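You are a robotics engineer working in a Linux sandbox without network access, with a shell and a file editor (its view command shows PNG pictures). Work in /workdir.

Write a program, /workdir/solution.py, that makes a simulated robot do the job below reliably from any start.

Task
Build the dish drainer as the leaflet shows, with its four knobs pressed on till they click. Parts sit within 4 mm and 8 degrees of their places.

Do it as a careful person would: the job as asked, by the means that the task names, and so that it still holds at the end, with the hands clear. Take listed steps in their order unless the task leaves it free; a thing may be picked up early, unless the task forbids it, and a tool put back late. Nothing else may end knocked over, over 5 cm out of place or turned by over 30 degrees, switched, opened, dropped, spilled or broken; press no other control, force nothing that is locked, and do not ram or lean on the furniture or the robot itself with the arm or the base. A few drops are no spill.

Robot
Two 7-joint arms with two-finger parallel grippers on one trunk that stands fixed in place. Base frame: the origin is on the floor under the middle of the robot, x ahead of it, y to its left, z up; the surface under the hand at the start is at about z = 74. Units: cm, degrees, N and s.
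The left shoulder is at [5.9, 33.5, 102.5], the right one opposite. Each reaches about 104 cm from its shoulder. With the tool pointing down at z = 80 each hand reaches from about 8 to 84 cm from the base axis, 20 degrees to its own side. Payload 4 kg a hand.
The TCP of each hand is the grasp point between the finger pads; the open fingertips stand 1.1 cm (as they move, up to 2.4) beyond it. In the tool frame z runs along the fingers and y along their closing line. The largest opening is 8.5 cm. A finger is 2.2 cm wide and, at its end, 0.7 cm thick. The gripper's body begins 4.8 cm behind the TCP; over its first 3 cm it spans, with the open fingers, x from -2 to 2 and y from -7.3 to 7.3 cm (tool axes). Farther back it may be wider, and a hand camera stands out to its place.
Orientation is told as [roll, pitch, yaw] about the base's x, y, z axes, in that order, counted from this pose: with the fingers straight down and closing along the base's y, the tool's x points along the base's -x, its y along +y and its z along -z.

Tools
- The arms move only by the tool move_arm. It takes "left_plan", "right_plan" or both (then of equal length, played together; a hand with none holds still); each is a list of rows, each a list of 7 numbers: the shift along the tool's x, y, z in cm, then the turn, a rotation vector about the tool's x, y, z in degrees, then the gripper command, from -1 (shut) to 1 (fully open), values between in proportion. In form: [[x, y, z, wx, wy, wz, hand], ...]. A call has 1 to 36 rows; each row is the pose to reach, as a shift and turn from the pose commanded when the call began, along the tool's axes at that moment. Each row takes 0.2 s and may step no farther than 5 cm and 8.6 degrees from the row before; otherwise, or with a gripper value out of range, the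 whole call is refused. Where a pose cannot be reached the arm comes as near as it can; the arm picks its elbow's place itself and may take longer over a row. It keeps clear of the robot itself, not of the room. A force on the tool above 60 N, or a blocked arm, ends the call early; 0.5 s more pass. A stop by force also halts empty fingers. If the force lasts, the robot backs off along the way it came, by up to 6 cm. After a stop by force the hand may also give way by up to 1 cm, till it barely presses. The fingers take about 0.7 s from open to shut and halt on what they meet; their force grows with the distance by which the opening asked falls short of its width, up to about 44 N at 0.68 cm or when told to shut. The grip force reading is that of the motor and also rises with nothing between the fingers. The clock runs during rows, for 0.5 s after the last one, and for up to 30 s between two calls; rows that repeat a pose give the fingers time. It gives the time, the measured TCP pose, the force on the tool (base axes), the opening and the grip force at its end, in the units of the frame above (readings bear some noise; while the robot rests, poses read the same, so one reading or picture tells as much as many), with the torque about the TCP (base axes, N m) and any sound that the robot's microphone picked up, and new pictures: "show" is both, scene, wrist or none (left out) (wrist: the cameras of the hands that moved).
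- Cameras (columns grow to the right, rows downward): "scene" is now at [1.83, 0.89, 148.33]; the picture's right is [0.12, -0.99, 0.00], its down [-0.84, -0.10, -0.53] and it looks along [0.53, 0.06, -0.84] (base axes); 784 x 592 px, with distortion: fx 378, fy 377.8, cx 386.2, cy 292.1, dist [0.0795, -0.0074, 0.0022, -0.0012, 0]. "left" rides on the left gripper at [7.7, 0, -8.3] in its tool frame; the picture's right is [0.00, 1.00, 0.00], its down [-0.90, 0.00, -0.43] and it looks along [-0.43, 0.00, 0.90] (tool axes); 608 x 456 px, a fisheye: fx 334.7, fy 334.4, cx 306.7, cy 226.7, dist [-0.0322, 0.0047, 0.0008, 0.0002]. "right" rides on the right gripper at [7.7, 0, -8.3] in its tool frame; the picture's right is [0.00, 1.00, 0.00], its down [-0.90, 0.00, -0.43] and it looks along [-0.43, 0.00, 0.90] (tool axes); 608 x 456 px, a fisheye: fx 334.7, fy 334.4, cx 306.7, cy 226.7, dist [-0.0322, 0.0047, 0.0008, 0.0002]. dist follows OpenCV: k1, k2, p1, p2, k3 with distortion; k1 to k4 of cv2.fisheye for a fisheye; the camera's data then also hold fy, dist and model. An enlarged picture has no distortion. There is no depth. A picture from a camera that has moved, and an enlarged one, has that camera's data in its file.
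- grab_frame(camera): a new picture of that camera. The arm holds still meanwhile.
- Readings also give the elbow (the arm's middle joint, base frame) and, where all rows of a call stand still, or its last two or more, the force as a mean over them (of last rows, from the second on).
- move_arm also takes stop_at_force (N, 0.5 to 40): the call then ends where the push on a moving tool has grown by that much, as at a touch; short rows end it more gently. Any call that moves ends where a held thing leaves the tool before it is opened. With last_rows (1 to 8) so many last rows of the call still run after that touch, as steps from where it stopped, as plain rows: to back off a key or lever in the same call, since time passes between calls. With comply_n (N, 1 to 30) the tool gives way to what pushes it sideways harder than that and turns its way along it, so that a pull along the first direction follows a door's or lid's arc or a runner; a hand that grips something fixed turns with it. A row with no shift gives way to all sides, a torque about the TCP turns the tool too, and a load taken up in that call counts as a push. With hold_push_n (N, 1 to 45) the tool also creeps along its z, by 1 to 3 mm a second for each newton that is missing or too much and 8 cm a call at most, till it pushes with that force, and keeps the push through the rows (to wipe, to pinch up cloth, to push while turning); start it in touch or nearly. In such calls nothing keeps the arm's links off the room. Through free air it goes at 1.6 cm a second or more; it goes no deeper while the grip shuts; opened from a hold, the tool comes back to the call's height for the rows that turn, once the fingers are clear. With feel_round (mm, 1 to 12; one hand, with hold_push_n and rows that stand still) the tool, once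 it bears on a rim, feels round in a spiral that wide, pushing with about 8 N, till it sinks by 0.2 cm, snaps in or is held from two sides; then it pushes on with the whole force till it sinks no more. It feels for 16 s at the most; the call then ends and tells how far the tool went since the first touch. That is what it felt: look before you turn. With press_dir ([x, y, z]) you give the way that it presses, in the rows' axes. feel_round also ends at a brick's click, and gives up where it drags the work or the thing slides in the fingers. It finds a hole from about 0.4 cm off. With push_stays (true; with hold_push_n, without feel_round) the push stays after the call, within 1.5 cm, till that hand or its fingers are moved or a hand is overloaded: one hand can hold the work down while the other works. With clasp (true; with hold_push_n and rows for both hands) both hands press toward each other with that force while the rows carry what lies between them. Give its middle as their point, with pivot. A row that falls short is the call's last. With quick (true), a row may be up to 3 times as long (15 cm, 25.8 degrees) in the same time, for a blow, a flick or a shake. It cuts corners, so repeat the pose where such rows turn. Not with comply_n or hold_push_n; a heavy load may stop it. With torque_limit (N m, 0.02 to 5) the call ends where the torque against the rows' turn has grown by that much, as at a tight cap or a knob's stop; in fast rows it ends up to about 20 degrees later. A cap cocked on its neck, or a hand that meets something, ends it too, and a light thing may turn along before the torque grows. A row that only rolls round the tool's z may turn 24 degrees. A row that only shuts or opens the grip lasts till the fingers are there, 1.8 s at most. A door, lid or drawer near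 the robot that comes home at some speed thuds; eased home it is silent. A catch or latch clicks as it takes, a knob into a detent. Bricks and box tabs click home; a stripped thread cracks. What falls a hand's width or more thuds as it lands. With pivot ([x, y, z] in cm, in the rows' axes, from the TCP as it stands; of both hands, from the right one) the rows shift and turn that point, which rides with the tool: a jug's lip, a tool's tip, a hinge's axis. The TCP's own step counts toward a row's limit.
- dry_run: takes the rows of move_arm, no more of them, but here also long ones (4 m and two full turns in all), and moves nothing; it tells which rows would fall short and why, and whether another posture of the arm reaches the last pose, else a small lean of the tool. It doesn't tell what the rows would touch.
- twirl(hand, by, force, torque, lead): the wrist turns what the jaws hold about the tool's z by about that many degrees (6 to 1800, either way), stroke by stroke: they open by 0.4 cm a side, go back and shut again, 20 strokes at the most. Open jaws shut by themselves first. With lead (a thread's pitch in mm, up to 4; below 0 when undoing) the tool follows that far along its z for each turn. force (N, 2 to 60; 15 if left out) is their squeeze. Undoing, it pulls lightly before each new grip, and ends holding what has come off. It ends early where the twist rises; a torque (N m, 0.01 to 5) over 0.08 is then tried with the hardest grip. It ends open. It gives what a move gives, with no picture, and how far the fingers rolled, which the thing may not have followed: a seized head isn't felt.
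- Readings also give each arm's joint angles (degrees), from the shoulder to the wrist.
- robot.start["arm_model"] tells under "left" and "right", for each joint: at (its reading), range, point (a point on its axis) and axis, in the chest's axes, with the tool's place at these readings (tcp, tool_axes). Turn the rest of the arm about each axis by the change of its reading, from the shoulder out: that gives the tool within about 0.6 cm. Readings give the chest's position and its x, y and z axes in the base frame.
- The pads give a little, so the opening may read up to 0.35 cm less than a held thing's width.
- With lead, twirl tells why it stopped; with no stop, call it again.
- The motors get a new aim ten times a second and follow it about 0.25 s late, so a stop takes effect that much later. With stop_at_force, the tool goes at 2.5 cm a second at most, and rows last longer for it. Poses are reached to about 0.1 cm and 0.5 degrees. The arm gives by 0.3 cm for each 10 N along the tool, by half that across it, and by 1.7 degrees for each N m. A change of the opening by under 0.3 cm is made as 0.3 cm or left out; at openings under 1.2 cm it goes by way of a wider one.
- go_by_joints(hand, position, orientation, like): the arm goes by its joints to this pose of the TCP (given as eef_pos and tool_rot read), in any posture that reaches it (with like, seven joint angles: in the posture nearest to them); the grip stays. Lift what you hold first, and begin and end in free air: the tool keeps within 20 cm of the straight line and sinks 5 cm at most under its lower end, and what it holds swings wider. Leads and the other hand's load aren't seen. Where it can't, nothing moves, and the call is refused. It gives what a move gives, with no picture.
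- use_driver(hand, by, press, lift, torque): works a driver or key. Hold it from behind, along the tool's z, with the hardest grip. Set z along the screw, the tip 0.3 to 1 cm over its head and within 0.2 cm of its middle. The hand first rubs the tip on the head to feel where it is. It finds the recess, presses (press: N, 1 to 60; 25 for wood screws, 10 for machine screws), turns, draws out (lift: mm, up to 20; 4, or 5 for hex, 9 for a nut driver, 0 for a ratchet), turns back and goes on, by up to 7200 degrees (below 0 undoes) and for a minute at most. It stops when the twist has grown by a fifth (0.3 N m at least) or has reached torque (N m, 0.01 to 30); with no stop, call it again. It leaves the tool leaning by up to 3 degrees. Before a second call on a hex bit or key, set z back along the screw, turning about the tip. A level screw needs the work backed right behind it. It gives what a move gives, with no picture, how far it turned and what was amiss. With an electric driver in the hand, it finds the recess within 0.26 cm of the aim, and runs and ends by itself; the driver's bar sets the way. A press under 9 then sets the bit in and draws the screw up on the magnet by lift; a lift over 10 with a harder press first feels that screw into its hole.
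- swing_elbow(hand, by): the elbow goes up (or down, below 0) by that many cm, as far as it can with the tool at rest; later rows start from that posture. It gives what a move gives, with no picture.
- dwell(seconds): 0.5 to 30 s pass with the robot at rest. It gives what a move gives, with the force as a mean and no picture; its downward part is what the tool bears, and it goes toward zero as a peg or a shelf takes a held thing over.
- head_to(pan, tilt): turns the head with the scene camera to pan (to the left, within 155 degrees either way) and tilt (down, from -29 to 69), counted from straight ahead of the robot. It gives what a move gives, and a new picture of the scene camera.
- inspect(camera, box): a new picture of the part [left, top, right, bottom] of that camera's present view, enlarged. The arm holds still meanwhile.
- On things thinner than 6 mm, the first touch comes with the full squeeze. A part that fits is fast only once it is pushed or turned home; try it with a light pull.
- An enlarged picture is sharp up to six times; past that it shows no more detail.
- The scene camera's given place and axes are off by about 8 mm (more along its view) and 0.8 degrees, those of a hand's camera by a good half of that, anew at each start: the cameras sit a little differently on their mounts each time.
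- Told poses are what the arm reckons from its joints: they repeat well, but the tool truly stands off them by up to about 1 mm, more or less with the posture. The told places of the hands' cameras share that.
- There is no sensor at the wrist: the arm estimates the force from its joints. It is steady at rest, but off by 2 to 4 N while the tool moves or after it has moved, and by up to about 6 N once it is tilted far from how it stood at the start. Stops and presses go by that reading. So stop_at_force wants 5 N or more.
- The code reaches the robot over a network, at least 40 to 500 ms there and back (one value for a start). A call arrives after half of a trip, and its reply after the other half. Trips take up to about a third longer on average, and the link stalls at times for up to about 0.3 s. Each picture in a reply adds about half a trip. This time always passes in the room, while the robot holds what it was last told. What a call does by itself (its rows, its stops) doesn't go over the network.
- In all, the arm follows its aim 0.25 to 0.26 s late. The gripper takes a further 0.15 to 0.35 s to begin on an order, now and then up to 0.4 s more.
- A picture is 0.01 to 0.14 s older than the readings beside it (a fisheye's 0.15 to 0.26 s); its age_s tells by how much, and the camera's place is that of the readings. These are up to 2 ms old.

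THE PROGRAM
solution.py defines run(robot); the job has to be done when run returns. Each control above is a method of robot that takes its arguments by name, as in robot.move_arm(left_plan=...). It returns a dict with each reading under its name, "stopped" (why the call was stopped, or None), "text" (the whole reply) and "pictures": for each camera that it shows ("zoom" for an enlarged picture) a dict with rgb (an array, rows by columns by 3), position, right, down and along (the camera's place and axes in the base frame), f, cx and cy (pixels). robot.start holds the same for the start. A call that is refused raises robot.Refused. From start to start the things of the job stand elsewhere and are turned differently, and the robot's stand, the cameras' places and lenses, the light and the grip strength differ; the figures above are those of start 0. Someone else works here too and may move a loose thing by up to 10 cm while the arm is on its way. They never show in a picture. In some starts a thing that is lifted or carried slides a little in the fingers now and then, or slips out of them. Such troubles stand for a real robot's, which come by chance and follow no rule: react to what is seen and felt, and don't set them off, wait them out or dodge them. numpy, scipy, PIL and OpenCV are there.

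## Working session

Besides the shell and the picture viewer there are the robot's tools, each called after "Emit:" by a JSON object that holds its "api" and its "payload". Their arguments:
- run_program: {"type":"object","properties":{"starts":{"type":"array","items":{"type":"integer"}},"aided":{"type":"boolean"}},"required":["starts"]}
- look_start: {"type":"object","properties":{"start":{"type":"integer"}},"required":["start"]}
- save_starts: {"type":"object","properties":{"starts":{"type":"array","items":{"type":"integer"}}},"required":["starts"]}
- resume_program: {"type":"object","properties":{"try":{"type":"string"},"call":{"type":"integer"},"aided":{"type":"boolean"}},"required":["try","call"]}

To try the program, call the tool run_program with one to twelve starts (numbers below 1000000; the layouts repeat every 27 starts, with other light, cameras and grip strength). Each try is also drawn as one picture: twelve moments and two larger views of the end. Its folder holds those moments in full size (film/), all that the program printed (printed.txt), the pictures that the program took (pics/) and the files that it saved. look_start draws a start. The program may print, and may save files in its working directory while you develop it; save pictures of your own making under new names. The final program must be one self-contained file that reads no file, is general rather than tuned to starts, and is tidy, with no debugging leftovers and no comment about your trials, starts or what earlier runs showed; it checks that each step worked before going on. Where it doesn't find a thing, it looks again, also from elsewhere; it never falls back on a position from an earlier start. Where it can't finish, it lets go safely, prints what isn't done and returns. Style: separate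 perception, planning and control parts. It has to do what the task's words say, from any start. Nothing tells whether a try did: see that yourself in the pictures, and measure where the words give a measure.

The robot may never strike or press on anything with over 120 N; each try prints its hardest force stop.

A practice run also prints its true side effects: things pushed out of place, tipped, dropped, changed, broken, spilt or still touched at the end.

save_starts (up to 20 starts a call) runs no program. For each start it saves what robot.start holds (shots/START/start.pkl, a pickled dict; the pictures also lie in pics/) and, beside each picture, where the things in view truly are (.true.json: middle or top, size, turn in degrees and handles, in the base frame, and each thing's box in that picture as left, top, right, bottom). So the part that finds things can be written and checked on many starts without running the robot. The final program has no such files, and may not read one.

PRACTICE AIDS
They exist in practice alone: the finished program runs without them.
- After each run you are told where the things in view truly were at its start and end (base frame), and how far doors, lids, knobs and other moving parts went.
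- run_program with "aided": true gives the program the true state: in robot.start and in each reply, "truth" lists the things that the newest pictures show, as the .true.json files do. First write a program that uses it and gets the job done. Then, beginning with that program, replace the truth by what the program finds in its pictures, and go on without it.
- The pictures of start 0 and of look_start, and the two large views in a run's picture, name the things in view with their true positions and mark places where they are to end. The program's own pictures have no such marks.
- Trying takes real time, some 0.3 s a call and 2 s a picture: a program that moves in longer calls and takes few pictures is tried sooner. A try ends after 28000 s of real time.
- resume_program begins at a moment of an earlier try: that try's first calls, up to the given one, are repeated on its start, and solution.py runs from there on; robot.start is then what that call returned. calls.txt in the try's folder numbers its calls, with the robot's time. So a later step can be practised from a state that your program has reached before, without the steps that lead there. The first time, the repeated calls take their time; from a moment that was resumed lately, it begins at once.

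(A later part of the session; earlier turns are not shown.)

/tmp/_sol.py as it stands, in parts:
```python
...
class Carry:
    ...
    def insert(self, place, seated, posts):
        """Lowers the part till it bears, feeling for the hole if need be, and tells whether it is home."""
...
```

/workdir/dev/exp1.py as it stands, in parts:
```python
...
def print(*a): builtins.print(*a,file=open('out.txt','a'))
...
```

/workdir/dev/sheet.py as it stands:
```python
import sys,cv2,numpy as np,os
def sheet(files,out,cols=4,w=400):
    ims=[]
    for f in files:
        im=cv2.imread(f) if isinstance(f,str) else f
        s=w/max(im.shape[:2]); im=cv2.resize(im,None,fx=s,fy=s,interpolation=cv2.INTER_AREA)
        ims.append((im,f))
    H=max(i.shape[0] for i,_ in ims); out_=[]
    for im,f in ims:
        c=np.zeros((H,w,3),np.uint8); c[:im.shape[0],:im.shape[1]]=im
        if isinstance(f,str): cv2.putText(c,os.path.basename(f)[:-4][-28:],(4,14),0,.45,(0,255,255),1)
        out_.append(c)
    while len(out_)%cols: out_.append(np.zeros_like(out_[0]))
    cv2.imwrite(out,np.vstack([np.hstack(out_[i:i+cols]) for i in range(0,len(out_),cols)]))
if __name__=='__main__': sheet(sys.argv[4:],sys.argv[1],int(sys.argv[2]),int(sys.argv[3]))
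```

View /workdir/dev/o.png

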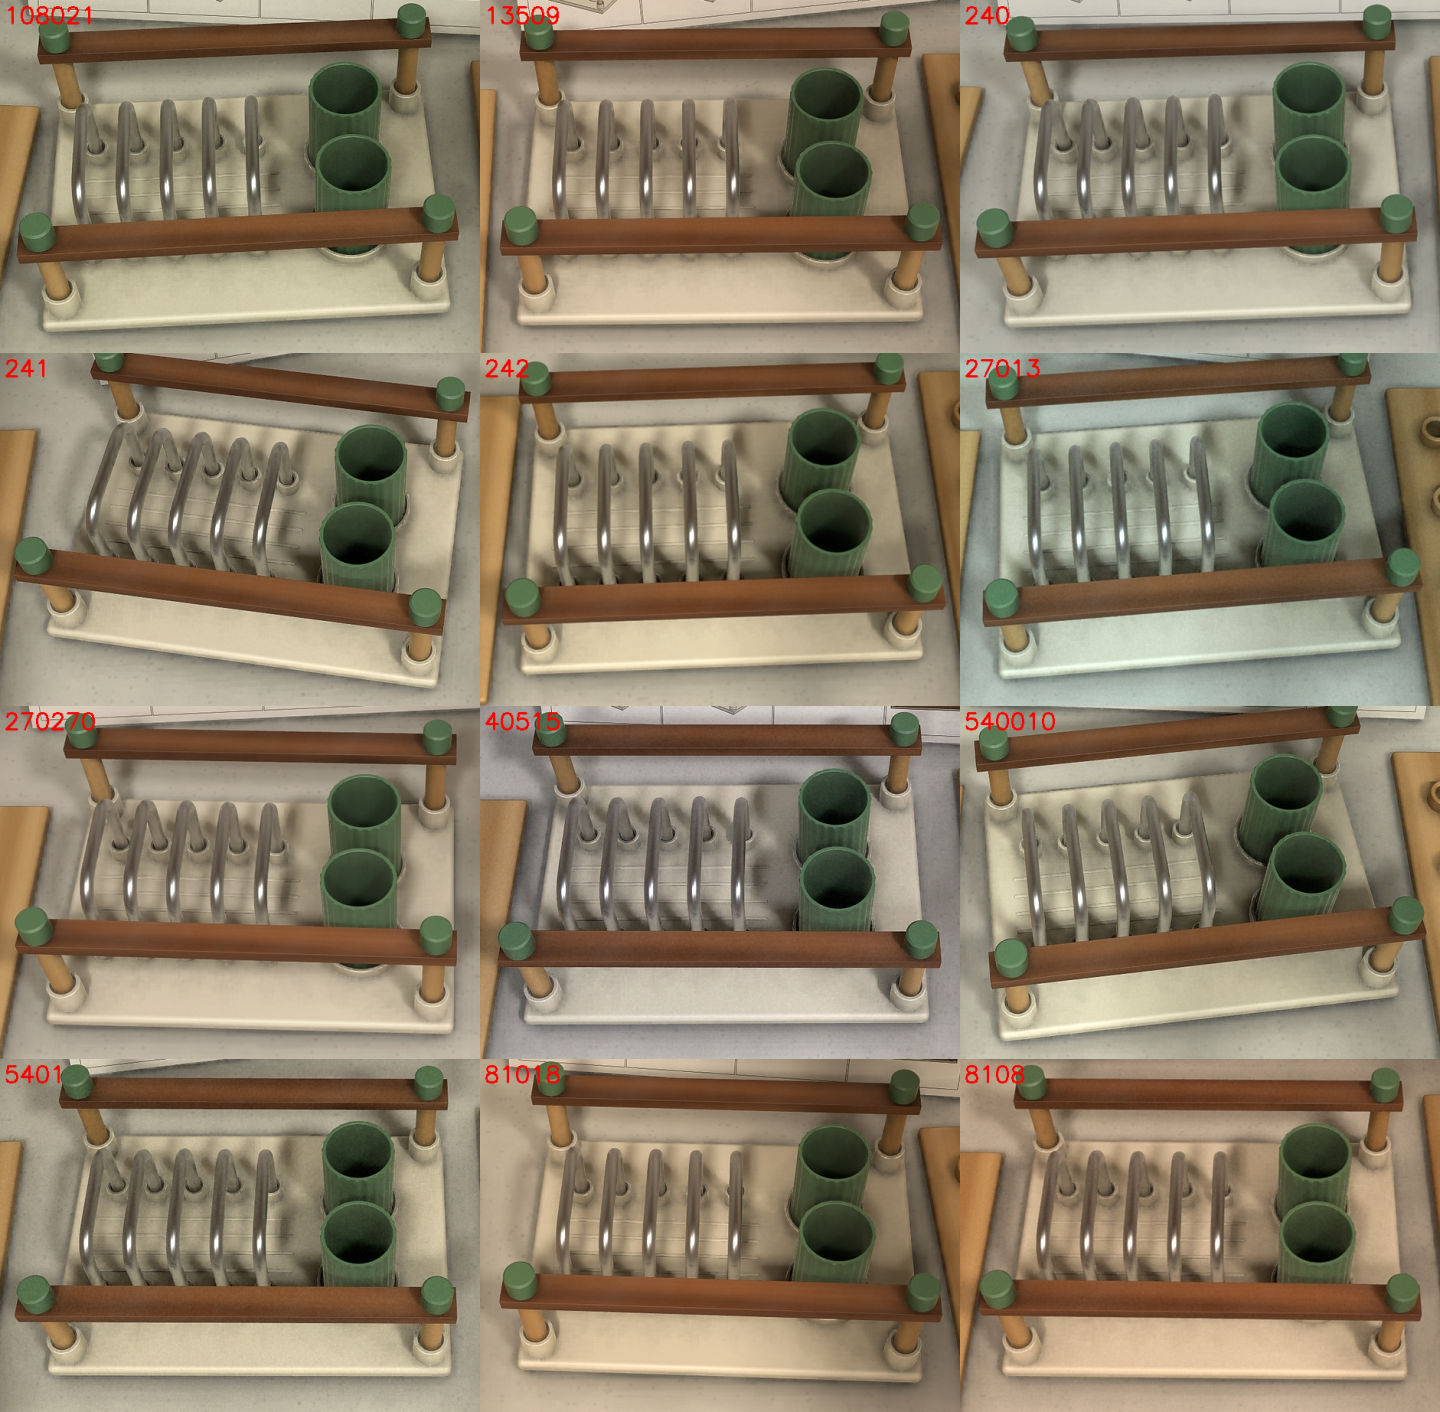

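View /workdir/runs/032_start81018/film.png

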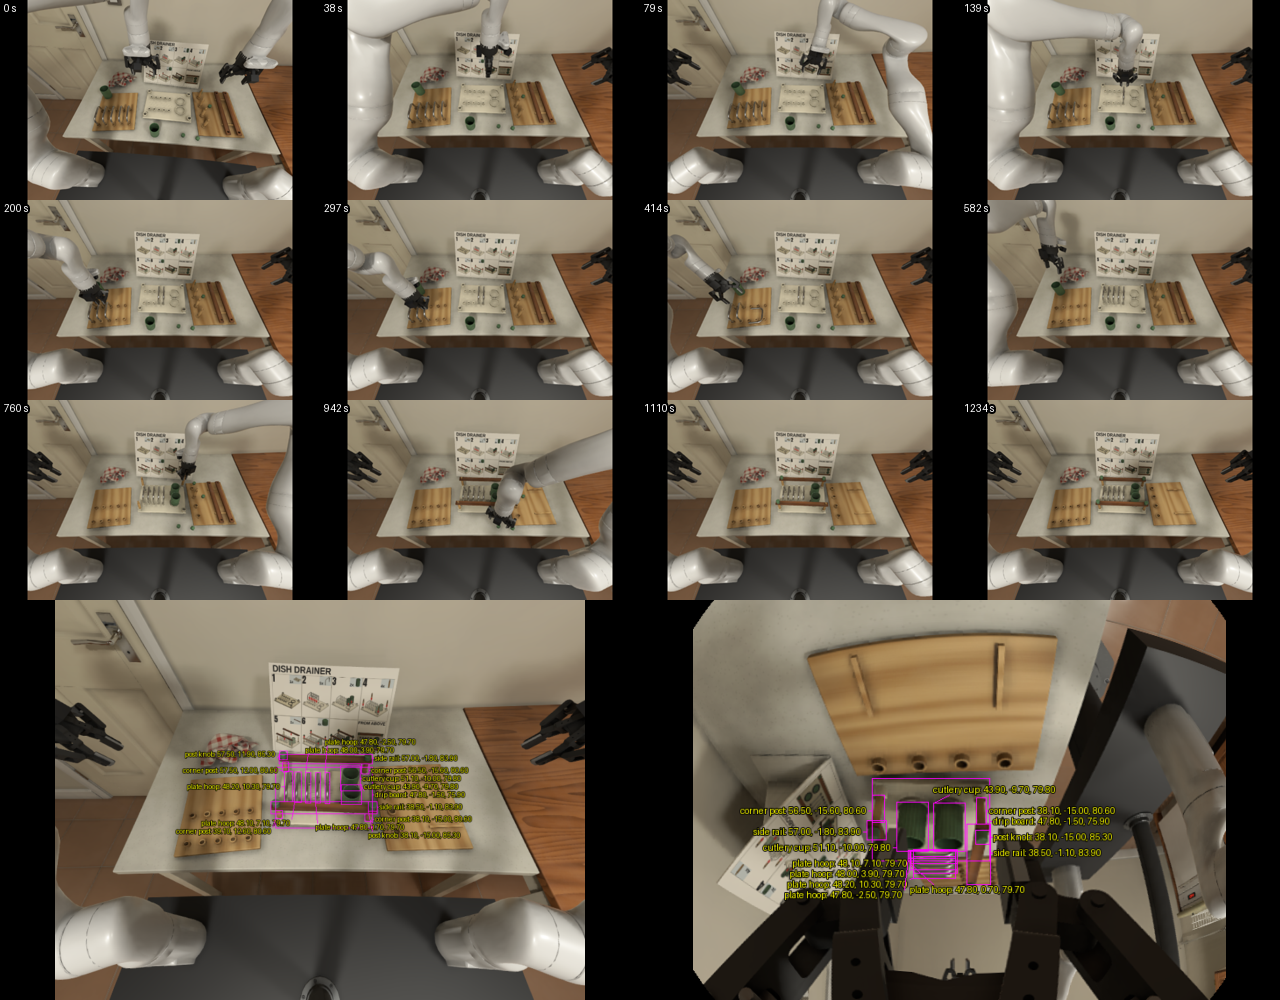

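```bash
cd /workdir/runs/032_start81018; python - <<'P'
import glob,os,cv2,sys,json,numpy as np
sys.path.insert(0,'/workdir/dev')
from sheet import sheet
calls=[l.split() for l in open('calls.txt')]
ins=[(int(c[0]),float(c[1])) for c in calls if c[3]=='inspect']
fs=sorted(glob.glob('pics/*_zoom.png'),key=lambda f:int(os.path.basename(f).split('_')[0]))
print(len(ins),len(fs))
# triples of pictures in a row are measurements in the hand
tri=[i for i in range(len(ins)-2) if ins[i+2][0]-ins[i][0]==2 and 120<ins[i][1]<520]
print([(ins[i][0],round(ins[i][1])) for i in tri])
sel=[i for i in tri if 290<ins[i][1]<420][:12]
ims=[]
for i in sel:
    im=cv2.imread(fs[i]); cv2.putText(im,f'{ins[i][1]:.0f}s',(5,40),0,1.3,(0,0,255),3); ims.append(im)
os.remove('/workdir/dev/o.png'); sheet(ims,'/workdir/dev/o.png',4,320)
P
```

```text
368 368
[(91, 127), (98, 137), (99, 138), (100, 138), (113, 153), (120, 164), (127, 174), (134, 183), (142, 195), (143, 195), (144, 196), (157, 212), (165, 221), (172, 230), (180, 245), (189, 258), (196, 283), (203, 292), (210, 301), (220, 315), (221, 315), (222, 317), (223, 318), (232, 328), (233, 329), (250, 350), (257, 357), (265, 367), (273, 378), (284, 393), (291, 401), (292, 402), (293, 404), (294, 404), (303, 414), (304, 415), (317, 432), (324, 442), (325, 442), (326, 443), (339, 459), (347, 470), (354, 479), (362, 494), (363, 494), (364, 495)]
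```

View /workdir/dev/o.png

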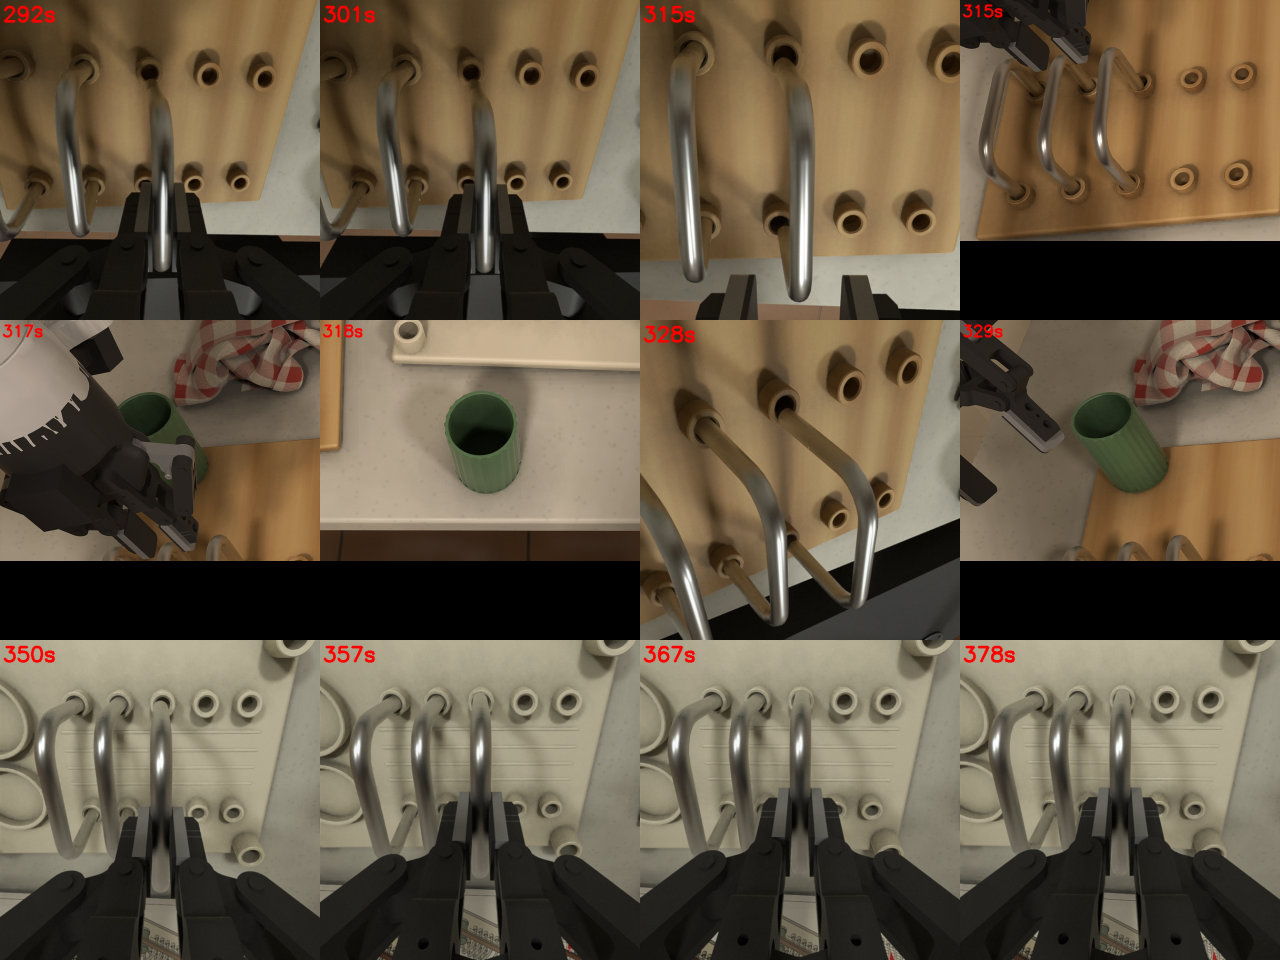

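```bash
cd /workdir; md5sum solution.py /tmp/solution_v9.py; python -m py_compile solution.py && echo compiles; wc -l solution.py; grep -nE "open\(|truth|pickle|np\.load|imread|imwrite|json" solution.py | head; ls runs | tail -3
```

```text
f4ea0f9e7971d027401c5699702e7ffb  solution.py
f4ea0f9e7971d027401c5699702e7ffb  /tmp/solution_v9.py
compiles
2877 solution.py
1878:def way_into_the_open(part, scene):
2679:    way, solids = way_into_the_open(part, rig.scene), rig.scene.obstacles(part)
032_start5401
032_start81018
032_start8108
```

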